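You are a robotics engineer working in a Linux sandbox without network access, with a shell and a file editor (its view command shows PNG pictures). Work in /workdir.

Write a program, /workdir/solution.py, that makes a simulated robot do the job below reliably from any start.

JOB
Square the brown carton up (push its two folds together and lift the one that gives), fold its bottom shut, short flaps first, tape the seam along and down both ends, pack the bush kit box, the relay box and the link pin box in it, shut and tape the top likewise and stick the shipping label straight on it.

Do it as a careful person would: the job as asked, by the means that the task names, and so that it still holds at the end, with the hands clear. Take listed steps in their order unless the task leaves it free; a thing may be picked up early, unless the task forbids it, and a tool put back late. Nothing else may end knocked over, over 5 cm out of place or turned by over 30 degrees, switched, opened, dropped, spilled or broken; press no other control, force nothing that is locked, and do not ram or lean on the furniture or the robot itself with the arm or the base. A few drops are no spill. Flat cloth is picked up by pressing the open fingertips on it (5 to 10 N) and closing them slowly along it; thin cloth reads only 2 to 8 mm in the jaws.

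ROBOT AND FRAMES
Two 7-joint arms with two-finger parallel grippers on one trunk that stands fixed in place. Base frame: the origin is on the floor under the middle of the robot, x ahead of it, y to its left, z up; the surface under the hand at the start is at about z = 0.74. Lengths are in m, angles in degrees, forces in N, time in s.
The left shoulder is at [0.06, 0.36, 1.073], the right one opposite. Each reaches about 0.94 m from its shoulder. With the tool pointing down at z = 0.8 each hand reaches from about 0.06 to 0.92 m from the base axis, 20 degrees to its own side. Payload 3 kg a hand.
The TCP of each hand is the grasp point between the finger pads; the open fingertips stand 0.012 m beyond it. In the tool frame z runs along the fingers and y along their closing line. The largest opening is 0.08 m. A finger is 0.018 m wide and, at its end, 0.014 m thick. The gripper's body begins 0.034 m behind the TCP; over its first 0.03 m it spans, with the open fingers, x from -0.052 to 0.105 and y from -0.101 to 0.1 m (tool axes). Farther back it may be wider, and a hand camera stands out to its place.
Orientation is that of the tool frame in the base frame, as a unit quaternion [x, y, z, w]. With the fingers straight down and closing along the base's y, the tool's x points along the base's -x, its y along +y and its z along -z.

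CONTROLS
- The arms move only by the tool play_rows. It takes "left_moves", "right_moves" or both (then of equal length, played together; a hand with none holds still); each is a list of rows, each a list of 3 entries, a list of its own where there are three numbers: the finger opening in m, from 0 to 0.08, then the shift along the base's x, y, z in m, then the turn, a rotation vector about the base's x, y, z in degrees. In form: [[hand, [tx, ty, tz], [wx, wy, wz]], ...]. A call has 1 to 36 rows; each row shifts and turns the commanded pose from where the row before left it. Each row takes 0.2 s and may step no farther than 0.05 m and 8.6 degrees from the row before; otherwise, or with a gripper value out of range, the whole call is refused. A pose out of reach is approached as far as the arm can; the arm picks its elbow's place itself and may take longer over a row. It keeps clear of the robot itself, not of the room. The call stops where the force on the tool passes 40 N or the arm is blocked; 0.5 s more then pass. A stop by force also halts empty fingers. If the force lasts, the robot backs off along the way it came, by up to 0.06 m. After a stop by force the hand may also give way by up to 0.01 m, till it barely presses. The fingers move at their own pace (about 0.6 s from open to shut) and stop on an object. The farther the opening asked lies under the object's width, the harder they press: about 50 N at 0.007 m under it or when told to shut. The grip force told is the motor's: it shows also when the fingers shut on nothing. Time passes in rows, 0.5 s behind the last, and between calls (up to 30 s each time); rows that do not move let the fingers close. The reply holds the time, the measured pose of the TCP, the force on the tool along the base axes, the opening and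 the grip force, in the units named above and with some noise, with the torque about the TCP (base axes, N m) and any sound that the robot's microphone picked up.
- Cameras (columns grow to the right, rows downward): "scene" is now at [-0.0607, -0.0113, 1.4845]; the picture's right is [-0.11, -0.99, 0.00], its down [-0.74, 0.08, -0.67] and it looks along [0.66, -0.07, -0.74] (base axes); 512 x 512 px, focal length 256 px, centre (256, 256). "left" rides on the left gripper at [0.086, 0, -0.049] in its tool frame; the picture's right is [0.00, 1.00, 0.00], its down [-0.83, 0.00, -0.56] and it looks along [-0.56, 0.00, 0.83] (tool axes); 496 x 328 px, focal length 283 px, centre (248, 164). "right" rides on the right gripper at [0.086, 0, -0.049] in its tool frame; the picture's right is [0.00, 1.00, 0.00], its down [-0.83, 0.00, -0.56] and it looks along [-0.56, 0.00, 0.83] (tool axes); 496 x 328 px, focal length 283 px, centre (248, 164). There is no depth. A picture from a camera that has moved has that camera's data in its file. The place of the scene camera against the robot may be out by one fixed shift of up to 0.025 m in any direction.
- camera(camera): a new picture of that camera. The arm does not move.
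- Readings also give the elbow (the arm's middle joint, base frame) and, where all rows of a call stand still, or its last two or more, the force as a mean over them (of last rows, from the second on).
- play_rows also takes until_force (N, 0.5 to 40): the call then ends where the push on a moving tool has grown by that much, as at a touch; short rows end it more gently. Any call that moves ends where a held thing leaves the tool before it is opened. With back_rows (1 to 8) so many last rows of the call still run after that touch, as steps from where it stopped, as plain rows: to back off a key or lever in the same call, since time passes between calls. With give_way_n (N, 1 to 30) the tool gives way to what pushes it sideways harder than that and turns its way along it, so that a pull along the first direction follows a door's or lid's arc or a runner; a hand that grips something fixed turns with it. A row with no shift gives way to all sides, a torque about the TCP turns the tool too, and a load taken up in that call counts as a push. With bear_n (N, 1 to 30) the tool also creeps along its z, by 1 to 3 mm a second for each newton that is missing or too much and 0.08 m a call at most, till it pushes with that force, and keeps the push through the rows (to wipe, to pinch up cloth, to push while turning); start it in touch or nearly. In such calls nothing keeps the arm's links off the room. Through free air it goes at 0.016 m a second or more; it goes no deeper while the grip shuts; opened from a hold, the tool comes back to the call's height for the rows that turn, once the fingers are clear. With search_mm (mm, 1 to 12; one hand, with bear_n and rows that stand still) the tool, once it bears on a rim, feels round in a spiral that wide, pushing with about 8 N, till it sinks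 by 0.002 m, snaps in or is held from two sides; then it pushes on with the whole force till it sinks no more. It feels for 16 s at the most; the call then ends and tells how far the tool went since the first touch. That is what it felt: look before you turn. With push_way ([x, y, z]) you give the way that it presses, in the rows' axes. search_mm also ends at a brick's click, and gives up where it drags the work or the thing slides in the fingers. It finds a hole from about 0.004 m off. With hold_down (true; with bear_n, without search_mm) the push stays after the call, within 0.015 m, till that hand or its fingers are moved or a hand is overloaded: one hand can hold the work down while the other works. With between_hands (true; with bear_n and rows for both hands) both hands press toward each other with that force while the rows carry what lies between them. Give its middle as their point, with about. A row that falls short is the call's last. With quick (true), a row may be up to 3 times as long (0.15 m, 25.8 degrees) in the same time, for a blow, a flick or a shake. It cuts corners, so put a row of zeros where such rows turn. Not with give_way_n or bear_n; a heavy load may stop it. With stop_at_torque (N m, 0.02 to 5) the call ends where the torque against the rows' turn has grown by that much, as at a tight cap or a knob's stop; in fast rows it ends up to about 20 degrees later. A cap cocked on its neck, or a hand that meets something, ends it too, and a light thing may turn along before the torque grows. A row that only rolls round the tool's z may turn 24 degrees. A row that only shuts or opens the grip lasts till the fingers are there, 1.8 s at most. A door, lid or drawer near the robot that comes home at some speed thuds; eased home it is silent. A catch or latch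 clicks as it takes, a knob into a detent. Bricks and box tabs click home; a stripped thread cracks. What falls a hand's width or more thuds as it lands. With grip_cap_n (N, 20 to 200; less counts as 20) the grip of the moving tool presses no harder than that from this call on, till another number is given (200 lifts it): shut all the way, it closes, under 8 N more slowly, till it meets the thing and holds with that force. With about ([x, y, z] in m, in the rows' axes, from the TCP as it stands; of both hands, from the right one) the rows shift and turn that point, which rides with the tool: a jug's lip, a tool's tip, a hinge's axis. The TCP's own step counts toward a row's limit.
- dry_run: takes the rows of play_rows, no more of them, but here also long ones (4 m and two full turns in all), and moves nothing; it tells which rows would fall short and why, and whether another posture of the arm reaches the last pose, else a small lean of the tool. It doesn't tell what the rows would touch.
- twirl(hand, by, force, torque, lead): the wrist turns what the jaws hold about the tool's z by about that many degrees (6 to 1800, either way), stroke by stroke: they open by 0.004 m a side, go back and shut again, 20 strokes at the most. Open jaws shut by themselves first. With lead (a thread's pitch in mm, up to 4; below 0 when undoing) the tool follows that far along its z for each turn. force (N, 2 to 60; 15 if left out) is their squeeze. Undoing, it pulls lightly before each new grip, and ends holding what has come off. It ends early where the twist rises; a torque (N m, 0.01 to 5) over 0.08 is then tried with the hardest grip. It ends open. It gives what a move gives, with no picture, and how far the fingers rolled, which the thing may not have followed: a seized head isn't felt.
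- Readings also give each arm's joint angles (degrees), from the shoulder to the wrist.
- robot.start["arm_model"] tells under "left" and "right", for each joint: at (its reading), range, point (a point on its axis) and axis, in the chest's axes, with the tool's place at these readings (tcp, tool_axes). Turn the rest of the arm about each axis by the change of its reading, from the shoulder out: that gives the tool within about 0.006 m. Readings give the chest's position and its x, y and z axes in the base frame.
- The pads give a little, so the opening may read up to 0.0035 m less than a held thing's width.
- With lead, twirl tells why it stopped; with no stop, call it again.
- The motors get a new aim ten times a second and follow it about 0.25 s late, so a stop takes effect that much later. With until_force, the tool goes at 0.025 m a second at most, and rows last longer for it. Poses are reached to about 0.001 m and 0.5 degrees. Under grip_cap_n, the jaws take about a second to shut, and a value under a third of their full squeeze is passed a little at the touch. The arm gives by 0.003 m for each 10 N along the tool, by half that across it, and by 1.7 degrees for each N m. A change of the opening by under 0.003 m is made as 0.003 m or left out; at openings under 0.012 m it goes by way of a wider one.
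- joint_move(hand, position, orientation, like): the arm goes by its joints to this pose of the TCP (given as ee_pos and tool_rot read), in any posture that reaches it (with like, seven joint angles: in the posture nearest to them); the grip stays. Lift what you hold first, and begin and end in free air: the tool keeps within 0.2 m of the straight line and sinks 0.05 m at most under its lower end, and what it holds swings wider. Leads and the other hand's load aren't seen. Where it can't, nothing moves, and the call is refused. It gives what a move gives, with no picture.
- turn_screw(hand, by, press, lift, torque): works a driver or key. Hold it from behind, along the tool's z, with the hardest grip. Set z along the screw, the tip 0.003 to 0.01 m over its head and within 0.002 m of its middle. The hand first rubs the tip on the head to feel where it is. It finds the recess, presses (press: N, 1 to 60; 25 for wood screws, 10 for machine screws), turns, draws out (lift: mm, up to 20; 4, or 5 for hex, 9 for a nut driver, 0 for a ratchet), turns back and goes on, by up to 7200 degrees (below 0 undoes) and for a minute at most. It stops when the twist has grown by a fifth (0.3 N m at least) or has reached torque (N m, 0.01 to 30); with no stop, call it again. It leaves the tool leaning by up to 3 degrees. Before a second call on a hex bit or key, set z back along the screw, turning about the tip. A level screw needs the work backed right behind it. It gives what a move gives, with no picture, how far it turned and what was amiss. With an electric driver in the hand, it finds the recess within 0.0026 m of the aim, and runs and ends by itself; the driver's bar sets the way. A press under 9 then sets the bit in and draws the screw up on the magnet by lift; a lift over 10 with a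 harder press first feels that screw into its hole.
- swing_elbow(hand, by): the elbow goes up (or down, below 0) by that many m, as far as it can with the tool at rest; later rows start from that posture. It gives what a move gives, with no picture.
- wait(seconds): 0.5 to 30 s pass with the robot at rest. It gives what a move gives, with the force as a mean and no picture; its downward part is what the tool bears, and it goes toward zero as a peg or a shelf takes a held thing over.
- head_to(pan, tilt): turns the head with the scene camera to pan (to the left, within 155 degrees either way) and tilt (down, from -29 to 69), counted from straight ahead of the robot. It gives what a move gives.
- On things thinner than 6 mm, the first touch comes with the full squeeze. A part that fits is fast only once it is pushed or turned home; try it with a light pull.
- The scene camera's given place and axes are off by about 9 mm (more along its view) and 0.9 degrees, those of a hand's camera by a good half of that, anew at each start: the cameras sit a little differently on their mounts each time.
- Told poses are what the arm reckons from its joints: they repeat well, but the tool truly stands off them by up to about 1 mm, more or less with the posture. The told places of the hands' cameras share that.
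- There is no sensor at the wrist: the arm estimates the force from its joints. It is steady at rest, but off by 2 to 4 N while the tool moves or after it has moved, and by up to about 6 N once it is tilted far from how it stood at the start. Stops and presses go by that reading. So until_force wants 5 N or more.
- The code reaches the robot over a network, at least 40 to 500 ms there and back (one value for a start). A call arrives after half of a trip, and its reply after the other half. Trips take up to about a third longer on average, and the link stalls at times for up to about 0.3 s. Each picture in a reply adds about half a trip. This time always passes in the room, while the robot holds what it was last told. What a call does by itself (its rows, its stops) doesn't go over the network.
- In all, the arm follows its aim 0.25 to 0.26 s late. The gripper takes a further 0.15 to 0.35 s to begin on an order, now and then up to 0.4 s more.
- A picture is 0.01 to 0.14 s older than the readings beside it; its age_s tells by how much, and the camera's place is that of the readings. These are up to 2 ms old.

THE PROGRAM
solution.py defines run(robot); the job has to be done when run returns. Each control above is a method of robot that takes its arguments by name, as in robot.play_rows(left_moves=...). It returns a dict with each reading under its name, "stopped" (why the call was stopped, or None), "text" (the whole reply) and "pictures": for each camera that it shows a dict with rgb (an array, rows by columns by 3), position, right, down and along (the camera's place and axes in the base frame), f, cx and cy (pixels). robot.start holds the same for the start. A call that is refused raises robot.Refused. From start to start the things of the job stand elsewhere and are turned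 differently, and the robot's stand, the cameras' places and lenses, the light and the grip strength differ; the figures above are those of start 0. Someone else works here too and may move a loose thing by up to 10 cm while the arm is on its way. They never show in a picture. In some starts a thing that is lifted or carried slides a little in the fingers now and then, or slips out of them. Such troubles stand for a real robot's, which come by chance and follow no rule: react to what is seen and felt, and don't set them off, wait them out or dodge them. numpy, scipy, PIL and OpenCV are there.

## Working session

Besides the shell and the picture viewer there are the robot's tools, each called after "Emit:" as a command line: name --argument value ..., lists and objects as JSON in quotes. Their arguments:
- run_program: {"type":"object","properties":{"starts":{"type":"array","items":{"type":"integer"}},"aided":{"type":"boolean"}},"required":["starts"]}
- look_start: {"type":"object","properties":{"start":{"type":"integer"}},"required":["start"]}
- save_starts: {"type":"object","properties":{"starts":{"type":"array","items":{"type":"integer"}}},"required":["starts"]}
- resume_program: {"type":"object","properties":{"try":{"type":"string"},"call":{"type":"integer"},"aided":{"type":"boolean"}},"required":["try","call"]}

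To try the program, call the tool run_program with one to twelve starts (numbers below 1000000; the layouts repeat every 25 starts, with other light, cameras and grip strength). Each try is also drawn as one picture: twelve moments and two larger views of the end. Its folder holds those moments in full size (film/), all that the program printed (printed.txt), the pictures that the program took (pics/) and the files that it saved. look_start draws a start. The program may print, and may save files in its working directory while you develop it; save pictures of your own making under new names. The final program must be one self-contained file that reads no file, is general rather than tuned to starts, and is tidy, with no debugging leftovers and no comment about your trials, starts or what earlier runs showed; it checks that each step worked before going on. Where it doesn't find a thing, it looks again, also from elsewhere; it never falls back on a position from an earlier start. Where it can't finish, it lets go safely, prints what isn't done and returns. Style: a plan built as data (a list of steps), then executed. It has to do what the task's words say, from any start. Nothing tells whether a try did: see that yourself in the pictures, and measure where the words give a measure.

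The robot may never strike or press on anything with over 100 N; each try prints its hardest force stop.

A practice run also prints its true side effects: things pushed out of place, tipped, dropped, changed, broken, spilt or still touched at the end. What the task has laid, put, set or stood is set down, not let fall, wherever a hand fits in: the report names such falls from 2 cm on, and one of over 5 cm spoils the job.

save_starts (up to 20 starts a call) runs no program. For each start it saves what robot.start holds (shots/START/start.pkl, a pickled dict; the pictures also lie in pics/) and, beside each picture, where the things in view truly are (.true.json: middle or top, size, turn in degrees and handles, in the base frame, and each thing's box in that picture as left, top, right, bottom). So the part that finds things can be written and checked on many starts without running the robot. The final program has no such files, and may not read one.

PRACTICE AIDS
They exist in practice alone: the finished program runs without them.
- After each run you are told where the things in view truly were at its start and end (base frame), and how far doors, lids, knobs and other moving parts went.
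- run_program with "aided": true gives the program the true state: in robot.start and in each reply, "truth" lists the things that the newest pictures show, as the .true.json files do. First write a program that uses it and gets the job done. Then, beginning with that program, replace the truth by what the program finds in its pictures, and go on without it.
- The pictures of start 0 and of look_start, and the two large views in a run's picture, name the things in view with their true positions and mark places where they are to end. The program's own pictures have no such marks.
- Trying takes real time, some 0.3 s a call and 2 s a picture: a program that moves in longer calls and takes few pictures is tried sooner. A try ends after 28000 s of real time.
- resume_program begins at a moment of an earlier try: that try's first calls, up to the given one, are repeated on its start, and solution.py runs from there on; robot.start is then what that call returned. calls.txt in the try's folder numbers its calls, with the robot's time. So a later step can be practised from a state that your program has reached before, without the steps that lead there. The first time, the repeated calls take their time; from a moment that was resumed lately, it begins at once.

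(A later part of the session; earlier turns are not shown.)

```bash
cd /workdir && sed -n 520,700p main/e_job.py; cat main/dev.py
```

```text
            arms.travel(hand, outside(hand, -68, 0.078), POSTURES["long flaps"][hand])
        arms.both(lambda hand: [outside(hand, -68, 0.078)])
        arms.both(lambda hand: [outside(hand, angle)
                                for angle in (-68, -45, -25, -5, 10, -10, -25)], step=0.01)
        arms.both(lambda hand: [raised(arms.aim[hand], 0.06)])
        carton = scene.inspect_carton(yaw=carton.yaw + 180, left=-7, right=-7)
        require(min(carton.left, carton.right) > -20, "the long flaps have sprung back")

    # ----- Labelling -----------------------------------------------------------------------------

    def take_label(self):
        """Pinch the end that stands out over the feeder, and draw the label off."""
        arms = self.arms
        arms.rest("left")
        label = self.scene.inspect("label", "right")

        def at(along, height, grip=None):
            return label_pose(label, along - HALF_LABEL[0], height, 45)._replace(grip=grip)

        arms.reach("right", at(-0.035, 0.04, 0.06), POSTURES["label"]["right"])
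        arms.go("right", at(-0.015, 0.009), at(LABEL_PINCH, 0.009), step=0.008)
        arms.grasp("right", FULL_GRIP)
        arms.go("right", at(0.005, 0.016), at(-0.03, 0.026), at(-0.08, 0.04), at(-0.09, 0.09),
                step=0.005, least=2)

    def lay_label(self):
        """Lay the label beside the tape, far end first, and hold that end while letting go."""
        arms, scene = self.arms, self.scene
        goal = label_place(scene.carton)
        self.take_label()
        arms.go("right", raised(arms.aim["right"], 0.08), label_pose(goal, -0.018, 0.11, 45))
        view = scene.view_of("left", middle(goal, 0.08), goal.yaw + 35, 0.33, 45)
        hold = relative(LABEL_HOLD, scene.in_fingers("held label", "right", LABEL_HOLD, view=view))
        arms.go("right", *(label_pose(goal, *stage, hold) for stage in LAYING), step=0.005, spin=3)
        arms.reach("left", dabbing_pose(goal, 0.08, 0.07, 210, 32), POSTURES["label"]["left"])
        arms.go("left", dabbing_pose(goal, 0.043, 0.02, 210, 32))
        arms.go("left", dabbing_pose(goal, 0.043, -0.004, 210, 32), step=0.005)
        arms.go("right", Pose(grip=0.012))
        arms.go("right", label_pose(goal, -0.075, 0.02, 45, hold),
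                label_pose(goal, -0.1, 0.04, 45, hold), step=0.005)
        arms.rest("right")
        arms.go("left", raised(arms.aim["left"], 0.03), step=0.006)

    def press_label(self):
        """Press the label down all over, and check that it lies straight."""
        arms, scene = self.arms, self.scene
        label = scene.inspect_label()
        arms.reach("left", dabbing_pose(label, 0.044, 0.04), POSTURES["label"]["left"])
        for grip, direction in ((0.014, -1), (0.044, 1)):
            arms.go("left", *(dabbing_pose(label, along * direction, height)._replace(grip=grip)
                              for along in np.linspace(-0.044, 0.044, 5)
                              for height in (0.014, -0.004, -0.004, 0.014)), step=0.007)
        label = scene.inspect_label()
        require(abs(label.yaw - scene.carton.yaw) < 6, "the label lies askew")


# ---------------------------------------------------------------------------------------------
# The plan
# ---------------------------------------------------------------------------------------------

ATTEMPTS = 4

# After a step has failed, the work is taken up again `back` steps before it.
Step = namedtuple("Step", "goal action arguments back", defaults=((), 0))


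def closing(face):
    return [
        Step("turn the carton's ends to the hands", Job.swivel, (90,)),
        Step(f"fold the short {face} flaps", Job.fold_short_flaps, back=1),
        Step("turn the carton for taping", Job.swivel, (TAPING,)),
        Step(f"fold the long {face} flaps", Job.fold_long_flaps),
        Step(f"tape the {face}", Job.tape),
        Step("put the tape gun back", Job.return_gun),
        Step(f"make sure of the {face} tape", Job.check_tape, back=2),
    ]


PLAN = [
    Step("find the things", Job.survey),
    Step("move the boxes out of the way", Job.clear_boxes),
    Step("make room round the flat carton", Job.slide_flat),
    Step("move the boxes that it hemmed in", Job.clear_boxes),
    Step("square the carton up", Job.square_up, back=2),
    *closing("bottom"),
    Step("turn the carton over", Job.turn_over),
    Step("spread the top flaps", Job.spread_flaps),
    *(Step(f"pack the {name}", Job.pack, (name,)) for name in PACKING),
    Step("raise the top flaps", Job.raise_flaps),
    *closing("top"),
    Step("lay the label on the top", Job.lay_label),
    Step("press the label down", Job.press_label),
    Step("draw the hands clear", Job.withdraw),
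]


def get_clear(job):
    """Whether the hands got free after a failed step."""
    for _ in range(ATTEMPTS):
        try:
            job.recover()
            return True
        except (Trouble, job.arms.robot.Refused) as trouble:
            print(f"Could not get clear: {trouble}")
    return False


def execute(job, plan):
    """Work through the plan, trying again after trouble; gives the steps that were not done."""
    index, failures = 0, Counter()
    while index < len(plan):
        step = plan[index]
        try:
            step.action(job, *step.arguments)
            index += 1
        except (Trouble, job.arms.robot.Refused) as trouble:
            print(f"Could not {step.goal}: {trouble}")
            failures[index] += 1
            if not get_clear(job) or failures[index] == ATTEMPTS:
                break
            index -= step.back
    return plan[index:]


def run(robot):
    left_over = execute(Job(robot), PLAN)
    print("Not done: " + "; ".join(step.goal for step in left_over) if left_over else "All done.")


# ======================= development harness (not part of the final program) ==================
import os, pickle, time, base64, traceback, zlib
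_log = open('log.txt', 'w', buffering=1)
def print(*a): _log.write(' '.join(str(x) for x in a) + '\n')
def r3(v, k=3): return str(np.round(np.asarray(v, float), k).tolist()).replace(' ', '')
def ri(v): return str(np.round(np.asarray(v, float)).astype(int).tolist()).replace(' ', '')
SHOTS = []
class Spy:
    def __init__(s, robot, n=0):
        s.robot = robot; s.start = robot.start; s.Refused = robot.Refused; s.n = n; s.truth = {}; s.last = dict(robot.start); s.verbose = s.trace = False
    def __getattr__(s, name):
        if name.startswith('__'): raise AttributeError(name)
        def call(**kw):
            try: rep = getattr(s.robot, name)(**kw)
            except s.Refused as e:
                print('   REFUSED', name, str(e)[:80]); raise
            finally: s.n += 1
            s.last.update(rep)
            if name == 'camera':
                t = rep.get('truth') or []; t = t['things'] if isinstance(t, dict) else t
                s.truth.update({x['name']: x for x in t}); c = kw['camera']; p = dict(rep['pictures'][c])
                p['rgb'] = cv2.imencode('.png', p['rgb'])[1]
                SHOTS.append(dict(n=s.n, camera=c, picture=p, opening=s.last.get(c + '_grip_width'), truth={x['name']: x for x in t}, step=STEP[0], hand=[s.last.get(c + k) for k in ('_ee_pos', '_tool_rot')]))
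            snd = [l[7:].strip() for l in rep['text'].split('\n') if l.startswith('heard')]
            if snd and (s.verbose or any(w.strip() != 'rip' for x in snd for w in x.split(','))): print('   #%d heard' % s.n, *snd)
            if rep['stopped'] and 'as was asked' not in rep['stopped']: print('   #%d STOP' % s.n, rep['stopped'][:90], ri(s.last['left_wrist_force']), ri(s.last['right_wrist_force']))
            for k in rep:
                if 'out of reach' in k: print('   #%d FAR' % s.n, k[:5], str(rep[k])[:60], ri(s.last[k.split()[0] + '_joint angles']))
            if s.verbose and name != 'camera': print('   #%d' % s.n, name[:4], *['%s %s F%s g%.3f q%s' % (h[0], r3(s.last[h + '_ee_pos']), ri(s.last[h + '_wrist_force']), s.last[h + '_grip_width'], ri(s.last[h + '_joint angles'])) for h in HANDS if h + '_moves' in kw or kw.get('hand') == h])
            return rep
        return call
STEP = ['']; SPY = [None]
def true_place(name):
    T = SPY[0].truth
    if name == 'flat carton':
        t = T.get('brown carton inside')
        if t: u, a = way(t['yaw']), way(t['yaw'] + 90); p = vec(*t['top']) + 0.075 * u + 0.045 * a; return p[0], p[1], t['yaw']
    t = T.get({'tape gun': 'red tape gun', 'label': 'shipping label'}.get(name, name))
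    if t and 'centre' in t: return t['centre'][0], t['centre'][1], t['yaw'] + 90 * (name in ('label', 'relay box'))
def true_carton():
    T = SPY[0].truth; o = []
    t = T.get('brown carton inside')
    if t: o.append('%s %d' % (r3(t['top']), t['yaw']))
    for k in ('bottom', 'top'):
        o.append(k[0] + ':' + ','.join('%d' % T[n]['now'] if n in T else '-' for n in ('brown carton %s %s flap' % (w, k) for w in ('front', 'back', 'left', 'right'))))
    if 'brown carton left wall' in T: o.append('w%d' % T['brown carton left wall']['now'])
    return ' '.join(o)
_fit = fit
def fit(views, thing, guess, doubt, *a, **kw):
    place, share = _fit(views, thing, guess, doubt, *a, **kw)
    name = next((n for n, t in THINGS.items() if t is thing), '?'); t = true_place(name) if SPY[0] else None
    if guess[:4] == (0, 0, 0, 0): print('   held', name, r3(vec(place.x, place.y, place.z) * 1e3, 1), r3([place.yaw, place.dip], 1), 'q%.2f' % share)
    elif name == 'carton': print('   fit carton', r3(place[:2], 4), '%.1f z%.3f' % place[2:4], ri(place[4:]), 'q%.2f' % share, '| true', true_carton())
    else: print('   fit', name, r3(place[:2]), '%.1f' % place.yaw, 'q%.2f' % share, 'err %.1f %.1f %.1f' % ((place.x - t[0]) * 1e3, (place.y - t[1]) * 1e3, wrap(place.yaw - t[2], thing.period)) if t else '')
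    return place, share
_move = Arms.move
def traced_move(self, paths, *a, **kw):
    if not SPY[0] or not SPY[0].trace or 'go' in vars(self) or STEP[0].startswith('tape') or 'until_force' in kw or 'bear_n' in kw: return _move(self, paths, *a, **kw)
    for goals in zip(*paths.values()):
        _move(self, {h: [g] for h, g in zip(paths, goals)}, *a, **kw)
        if kw.get('step', 1) <= 0.02:
            self.robot.camera(camera='scene'); print('   #%d' % SPY[0].n, *['%s%s' % (h[0], ri(self.force(h))) for h in paths], true_carton())
    return False
Arms.move = traced_move
_press = Arms.press
def press(self, hand, direction, force, give):
    free, p0, out, go = self.force(hand), self.aim[hand].p, [], self.go
    def spy(*a, **k):
        go(*a, **k); out.append('%.0f:%.1f/%.1f' % ((self.aim[hand].p - p0) @ direction * 1e3, (free - self.force(hand)) @ direction, self.opening(hand) * 1e3))
        if SPY[0].trace: self.robot.camera(camera='scene'); print('      ', out[-1], 'r', ri(self.force('right')), true_carton())
    self.go = spy; tr = SPY[0].trace
    try: return _press(self, hand, direction, force, give)
    finally: del self.go; print('   press', hand[0], *out, 'r', ri(self.force('right')), 'G%.0f' % self.reading['left_grasp_force'])
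Arms.press = press
_down = Job.set_down
def set_down(self, hand, pose):
    above = _down(self, hand, pose); print('   down %.0f mm' % (above * 1e3), ri(self.arms.force(hand))); return above
Job.set_down = set_down
_shows = Scene.tape_shows
def tape_shows(self, view, points):
    w = view.chroma[..., 0] - view.chroma[..., 2]; a = way(self.carton.yaw + 90) * 0.042; on, l, r = (view.sample(w, points + a * s) for s in (0, 1, -1))
    print('   tape %.3f' % np.median(on - (l + r) / 2)); return _shows(self, view, points)
Scene.tape_shows = tape_shows
def save_shots(): pickle.dump(SHOTS, open('shots.pkl', 'wb'))

def pack_state(job):
    sc = job.scene
    return dict(aim={h: tuple(p) for h, p in job.arms.aim.items()}, job={k: v for k, v in vars(job).items() if k not in ('arms', 'scene', 'put_back', 'taken_at', 'gun_home')}, home=job.gun_home and tuple(job.gun_home), taken={h: tuple(p) for h, p in job.taken_at.items()},
                scene={k: v for k, v in vars(sc).items() if k not in ('arms', 'cameras', 'views', 'places', 'carton')}, places={k: tuple(v) for k, v in sc.places.items()},
                carton=sc.carton and tuple(sc.carton), cams={k: (c.mount, c.table) for k, c in sc.cameras.items()})
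def unpack_state(job, st):
    sc = job.scene; job.arms.aim = {h: Pose(*p) for h, p in st['aim'].items()}; vars(job).update(st['job']); vars(sc).update(st['scene'])
    job.gun_home = st.get('home') and Place(*st['home']); job.taken_at = {h: Pose(*p) for h, p in st.get('taken', {}).items()}
    sc.places = {k: Place(*v[:5], v[5] if len(v) > 5 else BOXES.get(k, [None])[0]) for k, v in st['places'].items()}; sc.carton = st['carton'] and Carton(*st['carton'])
    for k, (m, t) in st['cams'].items(): sc.cameras[k].mount, sc.cameras[k].table = m, t
def run(robot):
    st = pickle.loads(base64.b64decode(STATE)) if STATE else None
    SPY[0] = robot = Spy(robot, st['n'] if st else 0); job = Job(robot); t0 = time.time(); first = [st['step'] if st else 0]; fails = [0]
    if st: unpack_state(job, st)
    def wrapped(i, step):
        def action(job, *a):
            if i < first[0] or i in SKIP: return
            first[0] = 0
            name = 'state%d.pkl' % i
            while os.path.exists(name): name = name[:-4] + 'r.pkl'
            pickle.dump({**pack_state(job), 'n': robot.n, 'step': i}, open(name, 'wb')); STEP[0] = step.goal; robot.verbose = i in VERBOSE; robot.trace = i in TRACE
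            if i > LAST: raise SystemExit
            print('[%d] %s #%d t%.0f real %.0f' % (i, step.goal, robot.n, robot.last['clock'], time.time() - t0))
            try: step.action(job, *a)
            except Trouble as e:
                print('   TROUBLE #%d' % robot.n, e, '@', ','.join('%s:%d' % (f.name, f.lineno) for f in traceback.extract_tb(e.__traceback__)[1:3])); fails[0] += 1
                if fails[0] >= TRIES: raise SystemExit
                raise
            if i == 0: print('   site', r3(job.site[:2]), 'table', r3([job.scene.near, job.scene.left, job.scene.right]), r3(job.scene.board))
        return step._replace(action=action)
    try: print('GAVE UP' if execute(job, [wrapped(i, s) for i, s in enumerate(PLAN)]) else 'DONE')
    except SystemExit: pass
    except Exception: print(traceback.format_exc()[-700:])
    print('end #%d t%.0f real %.0f' % (robot.n, robot.last['clock'], time.time() - t0)); save_shots()
_snap = Scene.snap
def snap(self, name):
    v = _snap(self, name); t = SPY[0].truth.pop('shipping label', None) if SPY[0] and 'label' in STEP[0] else None
    if t: e = vec(*t['centre']) - middle(label_place(self.carton)); print('   label #%d' % SPY[0].n, ri(vec(e @ way(self.carton.yaw), e @ way(self.carton.yaw + 90), e[2]) * 1e3), '%.0f' % wrap(t['yaw'] + 90 - self.carton.yaw, 180), t['tilt'], t['foot_top_z'])
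    return v
Scene.snap = snap
```

```bash
cd /workdir && cat main/c_scene.py main/d_poses.py
```

```text
# ---------------------------------------------------------------------------------------------
# Finding things
# ---------------------------------------------------------------------------------------------

CARTON_DOUBT = dict(x=0.03, y=0.03, yaw=15, skew=6, left=20, right=20, short=20)

# The ways in which the left, the right and the short flaps may stand.
FLAP_STATES = [(0, 0, 0), (-40, -40, 0), (0, 0, 50), (40, 0, 85), (0, 40, 85), (42, 42, 85),
               (90, 90, 90)]

# How far each thing may slide and turn in the fingers.
SLIPS = {"held label": dict(x=0.01, y=0.01, z=0.002, yaw=10, dip=2),
         "tape gun": dict(y=0.002, z=0.005, yaw=2, dip=6),
         **dict.fromkeys(BOXES, dict(x=0.01, y=0.002, z=0.005, dip=6))}


def vantage(target, side, distance, slant=32):
    """The hand pose whose camera sees the target from that side, `slant` off the vertical."""
    R = tool(side + 180, slant - 32)
    eye = target + distance * (way(side) * sin(slant) + UP * cos(slant))
    return Pose(eye - R @ CAMERA_AT, R, WIDE_OPEN)


def blocks_of(name, place):
    blocks = THINGS[name].blocks
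    if name in BOXES:
        blocks = [(0, 0, place.size[0] / 2, place.size[1] / 2, place.size[2])]
    elif name == "carton":
        spread = FLAP * sin(max(-place.left, -place.right, 0))
        upright = FLAP * cos(np.clip(min(place.left, place.right, place.short), 0, 85))
        blocks = [(0, 0, HALF_LENGTH, HALF_WIDTH + spread, place.z + upright - TABLE)]
    return [Obstacle(*(middle(place) + way(place.yaw) * x + way(place.yaw + 90) * y)[:2],
                     place.yaw, half_x, half_y, TABLE + height)
            for x, y, half_x, half_y, height in blocks]


def rim_of(name, place):
    """Points round the foot of a thing."""
    ring = np.array([(a, b, 0) for a, b, _ in block(*[np.linspace(-1, 1, 9)] * 2, (0,))
                     if max(abs(a), abs(b)) == 1])
    return np.vstack([vec(item.x, item.y, TABLE)
                      + ring * (item.half_x, item.half_y, 0) @ turn(UP, item.yaw).T
                      for item in blocks_of(name, place)])


def label_place(carton):
    """Where the label belongs: along the left half of the top."""
    x, y, z = middle(carton, 0.001) + way(carton.yaw + 90) * 0.036
    return Place(x, y, carton.yaw, z)


class Scene:
    """Looks for the things on the table and keeps track of where they are."""

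    def __init__(self, arms):
        self.arms = arms
        self.cameras = {name: Camera(name) for name in ("scene",) + HANDS}
        self.places = {}
        self.carton = None
        self.near, self.left, self.right = 0.5, 0.5, -0.5
        self.board = (1.1, -0.3, 0.3)

    def snap(self, name):
        picture = self.arms.call("camera", camera=name)["pictures"][name]
        opening = self.arms.opening(name) if name in HANDS else None
        return View(self.cameras[name], picture, opening)

    def overview(self):
        self.arms.rest(*HANDS)
        return self.snap("scene")

    def view_of(self, hand, target, side, distance, slant=32):
        """A picture of the target, from as near to the given place as the hand can safely get."""
        obstacles = self.obstacles()
        for farther in (0, 0.06, 0.12, 0.2):
            for heading, more in ((side, 0), (side, 12), (side, 24), (180, 0), (180, 24)):
                pose = vantage(target, heading, distance + farther, slant + more)
                if clearance([pose], obstacles) > 0.012 and self.arms.can_reach(hand, pose):
                    self.arms.reach(hand, pose)
                    return self.snap(hand)
        raise Trouble(f"the {hand} hand finds no place to look from")

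    def on_table(self, x, y, margin=0.0):
        return self.near + margin < x < 1.1 and self.right + margin < y < self.left - margin

    def obstacles(self, *ignored):
        """The leaflet's board, the room to both sides of the table, and the things on it."""
        foot, low, high = self.board
        found = [Obstacle(foot + 0.1 + 0.4 * height, (low + high) / 2, 0, 0.1, (high - low) / 2,
                          TABLE + height + 0.04) for height in np.arange(0, 0.26, 0.04)]
        found += [Obstacle(0.7, y, 0, 1, 0.1, 2) for y in (self.left + 0.28, self.right - 0.28)]
        for name, place in self.places.items():
            if name not in ignored:
                found += blocks_of(name, place)
        return found + (blocks_of("carton", self.carton) if self.carton else [])

    def spot(self, name, view, around=None, size=None):
        """Where the thing seems to be in one picture, or None."""
        def allowed(x, y):
            close = around is None or np.hypot(x - around.x, y - around.y) < 0.16
            return close and self.on_table(x, y, -0.03)

        size = size or BOXES.get(name, [None])[0]
        place = sketch(view, name, Place(0, 0, 0, THINGS[name].foot, 0, size), allowed)
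        usual = -90 if name == "flat carton" else 0
        return place and place._replace(yaw=wrap(place.yaw, THINGS[name].period, usual))

    def search(self, name):
        """Find a thing roughly: with the head camera, or else from over parts of the table."""
        place = self.spot(name, self.overview())
        for hand in HANDS:
            for y in (0.1, 0.35, 0.55):
                if place is None:
                    target = vec(0.76, y * SIDE[hand], TABLE)
                    place = self.spot(name, self.view_of(hand, target, 180, 0.48))
            self.arms.rest(hand)
        require(place is not None, f"the {name} is not to be seen")
        return place

    def locate(self, name):
        """Where the thing was last seen; it is searched for if it has been lost."""
        if name not in self.places:
            self.places[name] = self.search(name)
        return self.places[name]

    def measure(self, name, view, around):
        """The thing's place in one close picture, whichever way it lies, or None."""
        best, best_share = None, 0.5
        for size in BOXES.get(name, [None]):
            guess = best_share < 0.9 and self.spot(name, view, around, size)
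            if guess:
                place, share = fit([view], THINGS[name], guess, dict(x=0.02, y=0.02, yaw=15))
                if share > best_share:
                    best, best_share = place, share + 0.1
        return best

    def inspect(self, name, hand, side=180):
        """Measure a thing from close by; look elsewhere if it is no longer where it was."""
        thing = THINGS[name]
        for _ in range(4):
            known = self.places.pop(name, None) or self.search(name)
            away = middle(known) - middle(self.carton or known)
            if name in BOXES and 0 < np.hypot(*away[:2]) < 0.3:
                side = np.degrees(np.arctan2(away[1], away[0]))
            view = self.view_of(hand, middle(known, thing.height), side, thing.distance)
            place = self.measure(name, view, known)
            if place:
                self.places[name] = place
                if np.hypot(place.x - known.x, place.y - known.y) < 0.04:
                    return place
        raise Trouble(f"the {name} cannot be made out")

    def in_fingers(self, name, hand, hold, size=None, view=None):
        """Where a held thing seems to be, counted from where it would be with this hold on it."""
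        view, now = view or self.snap(hand), self.arms.measured(hand)
        back = hold.R @ now.R.T
        view.position, view.axes = hold.p + back @ (view.position - now.p), back @ view.axes
        place, share = fit([view], THINGS[name], Place(0, 0, 0, 0, 0, size), SLIPS[name],
                           reaches=(40, 25, 15, 8, 5, 4, 3))
        require(share > 0.3, f"the {name} does not sit in the fingers as it should")
        return place

    def in_carton(self, name, hand):
        """Whether a box is to be seen in the open carton, from either of two sides."""
        carton = self.carton
        floor = block((-0.11, 0.11), (-0.075, 0.075), (-0.09, -0.03)) @ turn(UP, carton.yaw).T
        for side in (180, 90 * SIDE[hand]):
            view = self.view_of(hand, middle(carton, -0.06), side, 0.36, 22)
            seen = view.mask(THINGS[name].colour) & view.cover([middle(carton) + floor])
            if seen.sum() > 200:
                return True
        return False

    def tape_shows(self, view, points):
        """Whether tape lies on the carton at these points, with bare card to both sides."""
        warmth = view.chroma[..., 0] - view.chroma[..., 2]
        aside = way(self.carton.yaw + 90) * 0.042
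        on, left, right = (view.sample(warmth, points + aside * side) for side in (0, 1, -1))
        return np.median(on - (left + right) / 2) > 0.025

    def inspect_tape(self):
        """Check that the tape runs along the seam and down both ends."""
        carton = self.carton
        for hand, end in (("left", 1), ("right", -1)):
            self.arms.rest(other(hand))
            edge = middle(carton) + way(carton.yaw) * HALF_LENGTH * end
            side = carton.yaw + (62 if hand == "left" else -160)
            view = self.view_of(hand, edge - UP * 0.02, side, 0.27, 50)
            require((view.position - edge) @ way(carton.yaw) * end > 0.03, "an end is out of sight")
            for first, last in ((edge - UP * 0.03, edge - UP * 0.045), (edge, middle(carton))):
                require(self.tape_shows(view, np.linspace(first, last, 30)), "some tape is missing")

    def inspect_label(self):
        """Measure the label that lies on the carton."""
        guess = label_place(self.carton)
        view = self.view_of("left", middle(guess), 120, 0.26)
        label, share = fit([view], THINGS["label"], guess, dict(x=0.02, y=0.02, yaw=10),
                           reaches=(30, 20, 12, 8, 5, 3))
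        require(share > 0.4, "the label is not on the carton")
        return label

    def inspect_carton(self, **expected):
        """Measure the squared-up carton and its flaps from both sides, however it stands."""
        thing = THINGS["carton"]
        guess = self.carton = self.carton._replace(**expected)
        for side, farther in ((125, 0.0), (150, 0.06), (105, 0.03)):
            self.arms.rise(*HANDS)
            views = [self.view_of(hand, middle(guess, thing.height), side * SIDE[hand],
                                  thing.distance + farther, 36) for hand in HANDS]
            carton, share = fit(views, thing, guess, CARTON_DOUBT)
            for flaps in [guess[5:]] + FLAP_STATES if share < 0.64 else []:
                for place in placings(views, Carton(*guess[:4], 0, *flaps)):
                    place, matched = fit(views, thing, place, CARTON_DOUBT)
                    if matched > share + 0.05:
                        carton, share = place, matched
            if share > 0.52:
                self.carton = carton
                return carton
        raise Trouble("the carton cannot be made out")

    def calibrate(self):
        """Learn how the three cameras sit, from the flat carton's outline in several pictures."""
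        name, doubt = "flat carton", dict(x=0.05, y=0.05, yaw=15)
        flat = self.search(name)
        views = [self.snap("scene")]
        views += [self.view_of(hand, middle(flat), 90 * SIDE[hand], 0.52) for hand in HANDS]
        flat, share = fit(views, THINGS[name], self.spot(name, views[1]) or flat, doubt, True)
        require(share > 0.6, "the flat carton's outline is unclear")
        for hand in reversed(HANDS):
            self.arms.rest(other(hand))
            corner = middle(flat) - way(flat.yaw) * 0.15 * SIDE[hand] - way(flat.yaw + 90) * 0.09
            views += [self.view_of(hand, corner, side * SIDE[hand], 0.24) for side in (180, 20)]
        flat, share = fit(views, THINGS[name], flat, doubt, True)
        require(share > 0.75, "the flat carton's outline is unclear")
        self.places[name] = flat

    def survey(self):
        """Find the table's edges, the leaflet's board and all the things of the job."""
        self.arms.call("head_to", pan=0, tilt=42)
        self.calibrate()
        view = self.overview()
        self.near, self.left, self.right = table_edges(view)
        self.board = board_foot(view)
        for name in (*BOXES, "tape gun", "label"):
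            place = self.spot(name, view) or self.search(name)
            doubt = dict(x=0.005, y=0.005, yaw=8)
            self.places[name] = fit([view], THINGS[name], place, doubt, reaches=(3, 2))[0]
        self.inspect("label", "right")
        self.arms.rest("right")


# ---------------------------------------------------------------------------------------------
# Hand poses for the work on the carton
# ---------------------------------------------------------------------------------------------

# The height of the upper long flaps' hinges while the carton stands upside down, and upright.
HINGES = {"bottom": TABLE + 0.1775, "top": TABLE + 0.1035}

# The height at which the hands hold the carton when it first stands.
STANDING = TABLE + 0.133

# The seam's heading for taping and labelling, at which both arms reach well.
TAPING = 25.0

# Joint angles near those that each kind of work needs.
POSTURES = {
    "end on": {"left": (2, 10, -9, 111, 73, 96, -93), "right": (5, 10, -2, 112, 77, 88, -91)},
    "long flaps": {"left": (-12, 16, 26, 123, 60, 45, -124), "right": (20, 45, 0, 70, 30, 70, -60)},
    "turning": {"left": (20, 25, -10, 115, 80, 45, -120), "right": (10, 55, 5, 60, 40, 80, -110)},
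    "holding": {"right": (0, 55, 48, 72, -45, 50, 25)},
    "label": {"left": (10, 48, 10, 78, 20, 70, -125), "right": (10, 48, -2, 85, 80, 9, 4)},
}

# Stages of opening the flat carton: the angle between its two lower walls, how far the longer
# one is lifted, the squeeze, the left and right tool's tilt, and how far the push has moved
# from the fingers' sides to their tips. The carton is sheared past square, as it springs back.
OPENING = [(2, 0, -15, 0, 0, 0), (2, 0, 6, 0, 0, 0), (2, 0, 28, 0, 0, 0), (6, 0, 28, 0, 0, 0),
           (12, 0, 20, 0, 0, 0), (25, 0, 12, 0, 0, 0), (40, 6, 9, 3, 3, 0), (55, 16, 8, 8, 10, 0),
           (70, 27, 7, 12, 16, 0), (90, 34, 7, 20, 22, 0), (105, 39, 7, 32, 32, 0),
           (120, 42, 7, 48, 48, 0.3), (135, 43, 8, 65, 65, 0.7), (135, 43, 12, 80, 80, 1)]


def opening_pose(flat, hand, stage):
    """Fingers on one fold of the flat carton, pushing it toward the other fold."""
    angle, lift, squeeze, left_tilt, right_tilt, tips = stage
    along = way(flat.yaw)
    knee = middle(flat, 0.003) + along * 0.035 - way(flat.yaw + 90) * 0.008
    short = along * cos(angle - lift) + UP * sin(angle - lift)
    left = knee + 0.22 * (UP * sin(lift) - along * cos(lift)) + 0.006 * tips * short
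    right = knee + (0.15 - 0.006 * tips) * short
    push = unit(right - left) * squeeze / 1700
    if hand == "left":
        fold, R, depth = left + push, tool(flat.yaw, left_tilt), 0.0105
    else:
        fold, R, depth = right - push, tool(flat.yaw + 180, right_tilt), 0.0052
    return Pose(fold + R @ vec(0.009 * (1 - tips), 0, -depth * (1 - tips) - 0.014 * tips), R, 0.04)


def standing_pose(flat, hand, point, roll, apart=0.0):
    """The hand while the opened carton is carried to a point and rolled onto its top flaps."""
    left, right = (opening_pose(flat, side, OPENING[-1]).p for side in HANDS)
    frame = turn(UP, (-90 - flat.yaw) * roll / 90) @ turn(way(flat.yaw), -roll)
    offset = ((left - right) / 2 - way(flat.yaw) * apart) * SIDE[hand]
    R = tool(flat.yaw + 90 - 90 * SIDE[hand], 80 + 10 * min(roll / 45, 1))
    return Pose(point + frame @ offset, frame @ R, 0.04)


def end_on_pose(carton, hand, lower, upper, depth):
    """Fingers that reach in over one end of a carton whose seam runs from right to left.

    The two fingers are given as (inward, upward) from the hinge of the near long flap.
    """
    inward, across = -SIDE[hand] * way(carton.yaw), way(carton.yaw - 90)
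    pointing = inward * cos(15) - UP * sin(15)
    hinge = (middle(carton) - way(carton.yaw - 90 - carton.skew) * 0.0755
             + inward * (depth - 0.11))
    first, second = (hinge + across * a + UP * b + inward * (b - lower[1]) * sin(15) / cos(15)
                     for a, b in (lower, upper))
    R = axes(unit(np.cross(first - second, pointing)) * SIDE[hand], pointing)
    opening = np.clip(np.linalg.norm(second - first) - FINGER_THICKNESS, 0, WIDE_OPEN)
    return Pose((first + second) / 2 - R[:, 2] * 0.006, R, opening)


def flap_pose(carton, hand, angle, radius=0.06, tilt=55, inside=False):
    """Fingertips on the hand's long flap, with that flap folded in by `angle` from upright."""
    heading = carton.yaw - 90 * SIDE[hand]
    inward = way(heading)
    normal = (UP * sin(angle) - inward * cos(angle)) * (-1 if inside else 1)
    point = (middle(carton) - inward * 0.076 + normal * 0.002
             + (inward * sin(angle) + UP * cos(angle)) * radius)
    return fingertips_at(point, tool(heading, tilt), 0.06 if inside else WIDE_OPEN, normal)


def bracing_pose(carton, back=0.0):
    """The left hand astride its edge of the carton: one finger on the flap, one at the wall."""
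    inward = way(carton.yaw - 90)
    on_flap, at_wall = (middle(carton, up) - inward * (0.0765 - across)
                        for across, up in ((0.044, 0.008), (-0.004, -0.025)))
    R = axes(-way(carton.yaw), np.cross(way(carton.yaw), unit(on_flap - at_wall)))
    return fingertips_at((on_flap + at_wall) / 2 - R[:, 2] * back, R,
                         np.linalg.norm(on_flap - at_wall))


def pinching_pose(carton, hand, flap):
    """Fingers astride the middle of the left or the right long flap, which stands upright."""
    outward = way(carton.yaw + 90 * SIDE[flap] - carton.skew)
    return Pose(middle(carton, 0.054) + outward * 0.0765, tool(carton.yaw, 0, SIDE[hand]))


def on_top(carton, along, across=0.0, height=0.0):
    """A point over the shut flaps, counted from the middle of the seam."""
    return middle(carton, 0.001 + height) + way(carton.yaw) * along + way(carton.yaw + 90) * across


def pressing_pose(point, heading, tilt, grip):
    return fingertips_at(point, tool(heading, tilt), grip, UP)


# The right hand presses both long flaps down and turns aside to make room for the gun:
# its heading from the seam's, its tilt, its height over the shut flaps and its opening.
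HOLDING = [(0, 20, 0.075, 0.08), (0, 20, 0.03, 0.08), (0, 20, 0.015, 0.06), (0, 20, 0.005, 0.04),
           (0, 20, -0.002, 0.025), (30, 25, -0.002, 0.025), (55, 28, -0.002, 0.04),
           (76, 30, -0.002, 0.06), (76, 45, -0.003, 0.06), (72, 45, -0.005, 0.054)]

# The way of the gun's roller: along the seam, over the shut flaps, and the gun's lean. Each part
# but the first begins where the roller has felt its way onto a face of the carton.
STROKE = {
    "approach": [(-0.155, -0.045, -15), (-0.134, -0.045, -15)],
    "near end": [(-0.116, -0.045, -15), (-0.116, -0.004, -15), (-0.115, 0.006, -15),
                 (-0.112, 0.014, -15), (-0.108, 0.026, -15), (-0.1, 0.026, -15), (-0.1, 0.02, -15)],
    "onto the top": [(-0.1, 0.0115, -15), (-0.085, 0.012, -15)],
    "seam": [(-0.03, 0.0125, 0), (0.03, 0.0125, 15), (0.08, 0.011, 35)],
    "round the edge": [(0.11, 0.009, 50), (0.125, 0.009, 50), (0.136, 0.002, 50),
                       (0.138, -0.008, 50), (0.133, -0.009, 50)],
    "far end": [(0.119, -0.009, 50), (0.118, -0.045, 50)],
    "cutting": [(0.1195, -0.045, 42), (0.1205, -0.043, 39), (0.1215, -0.037, 36),
                (0.122, -0.031, 33)],
    "away": [(0.15, -0.04, 38), (0.155, 0.04, 30)],
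}
GUN_HOLD = Pose(GUN_GRIP, tool(0))


def taping_pose(carton, along, height, lean, across=0.0, hold=GUN_HOLD):
    """The hand that holds the gun with its roller there, leaning forward by `lean`."""
    gun = axes(-UP * cos(lean) - way(carton.yaw) * sin(lean), way(carton.yaw + 90))
    return Pose(on_top(carton, along, across, height) + gun @ (hold.p - GUN_ROLLER), gun @ hold.R)


def clamping_pose(hand, point, yaw, roll, tilt, press):
    """Fingertips on one long wall, opposite those of the other hand, rolled about their line."""
    frame = turn(UP, yaw) @ turn(LEFT, roll)
    R = tool(-90 * SIDE[hand], 90 - tilt)
    wall = HALF_WIDTH - press + FINGER_HALF_WIDTH * abs(sin(tilt))
    return Pose(point + frame @ (LEFT * SIDE[hand] * wall - R[:, 2] * FINGER_TIP), frame @ R, 0.07)


LABEL_HOLD = fingertips_at(np.zeros(3), axes(LEFT, AHEAD))

# The held end of the label on its way down: along its place, over it, and the fingers' pitch.
LAYING = [(-0.018, 0.07, 35), (-0.018, 0.055, 35), (-0.023, 0.042, 38), (-0.026, 0.029, 42),
          (-0.029, 0.018, 45)]


def label_pose(place, along, height, pitch, hold=LABEL_HOLD):
    """Fingers that pinch the label's end from above and below, pointing along it and down."""
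    x, y, z = middle(place, height) + way(place.yaw) * along
    return absolute(hold, Place(x, y, place.yaw, z, pitch))


def dabbing_pose(place, along, height, heading=180, tilt=10):
    return pressing_pose(middle(place, height) + way(place.yaw) * along, place.yaw + heading, tilt,
                         0.025)


def lowest_poses(x, y):
    """The poses that come closest to other things, when the carton is worked on at this place."""
    def upright(yaw):
        return Carton(x, y, yaw, HINGES["top"])

    poses = [taping_pose(upright(TAPING), 0.14, -0.06, lean)._replace(grip=0.02)
             for lean in (50, 30)]
    poses += [flap_pose(upright(TAPING), "right", 0, 0.004, 40), bracing_pose(upright(TAPING)),
              flap_pose(upright(TAPING), "right", -25)]
    for hand in HANDS:
        poses += [standing_pose(Place(x, y, -90), hand, vec(x, y, STANDING), 90, 0.075),
                  end_on_pose(upright(90), hand, (0.058, 0.02), (-0.006, 0.06), -0.05),
                  end_on_pose(upright(90), hand, (0.058, 0.005), (-0.023, 0.052), 0.024),
                  flap_pose(upright(0), hand, -68, 0.078, 42),
                  clamping_pose(hand, vec(x + 0.045, y, TABLE + 0.085), 0, 180, -14, -0.03),
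                  clamping_pose(hand, vec(x - 0.04, y, TABLE + 0.15), TAPING, 0, 12, -0.03)]
    return poses


# How a box is held: the camera's heading from the box's own, how far the fingers swing toward
# the camera and sideways, how far along the box they are and how deep their tips reach.
Grasp = namedtuple("Grasp", "side tilt roll shift depth")


def box_pose(place, grasp):
    length, width, height = place.size
    heading, skew = place.yaw + grasp.side, wrap(grasp.side, 90)
    span = width if abs(wrap(grasp.side, 180)) < 45 else length
    R = turn(way(heading), grasp.roll) @ tool(heading, grasp.tilt, 1)
    point = middle(place, height + FINGER_TIP - grasp.depth) + way(heading - skew) * grasp.shift
    return Pose(point, R, min(span + 0.022 + 0.03 * abs(sin(skew)), WIDE_OPEN))


def box_grasps(place, hand):
    """The ways to take a box, each with a measure of how awkward it is; the plainest first."""
    length = place.size[0]
    found = []
    for side, skew, tilt, roll, shift, depth in block(
            range(0, 360, 90 if length < 0.06 else 180), (0, -25, 25), (0, -20, 20, -35, 35, 48),
            (0, -15, 15), (0, -0.2, 0.2, -0.33, 0.33), (0.022, 0.016)):
        swing = abs(wrap(SIDE[hand] * (place.yaw + side + skew) - 115))
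        if swing < 150 and abs(shift) * length < length / 2 - 0.012:
            cost = (swing / 60 + side % 180 / 30 + abs(skew) / 6 + abs(tilt) / 15 + abs(roll) / 4
                    + abs(shift) * 6 - depth * 200)
            found.append((cost, Grasp(side + skew, tilt, roll, shift * length, depth)))
    return sorted(found)
```

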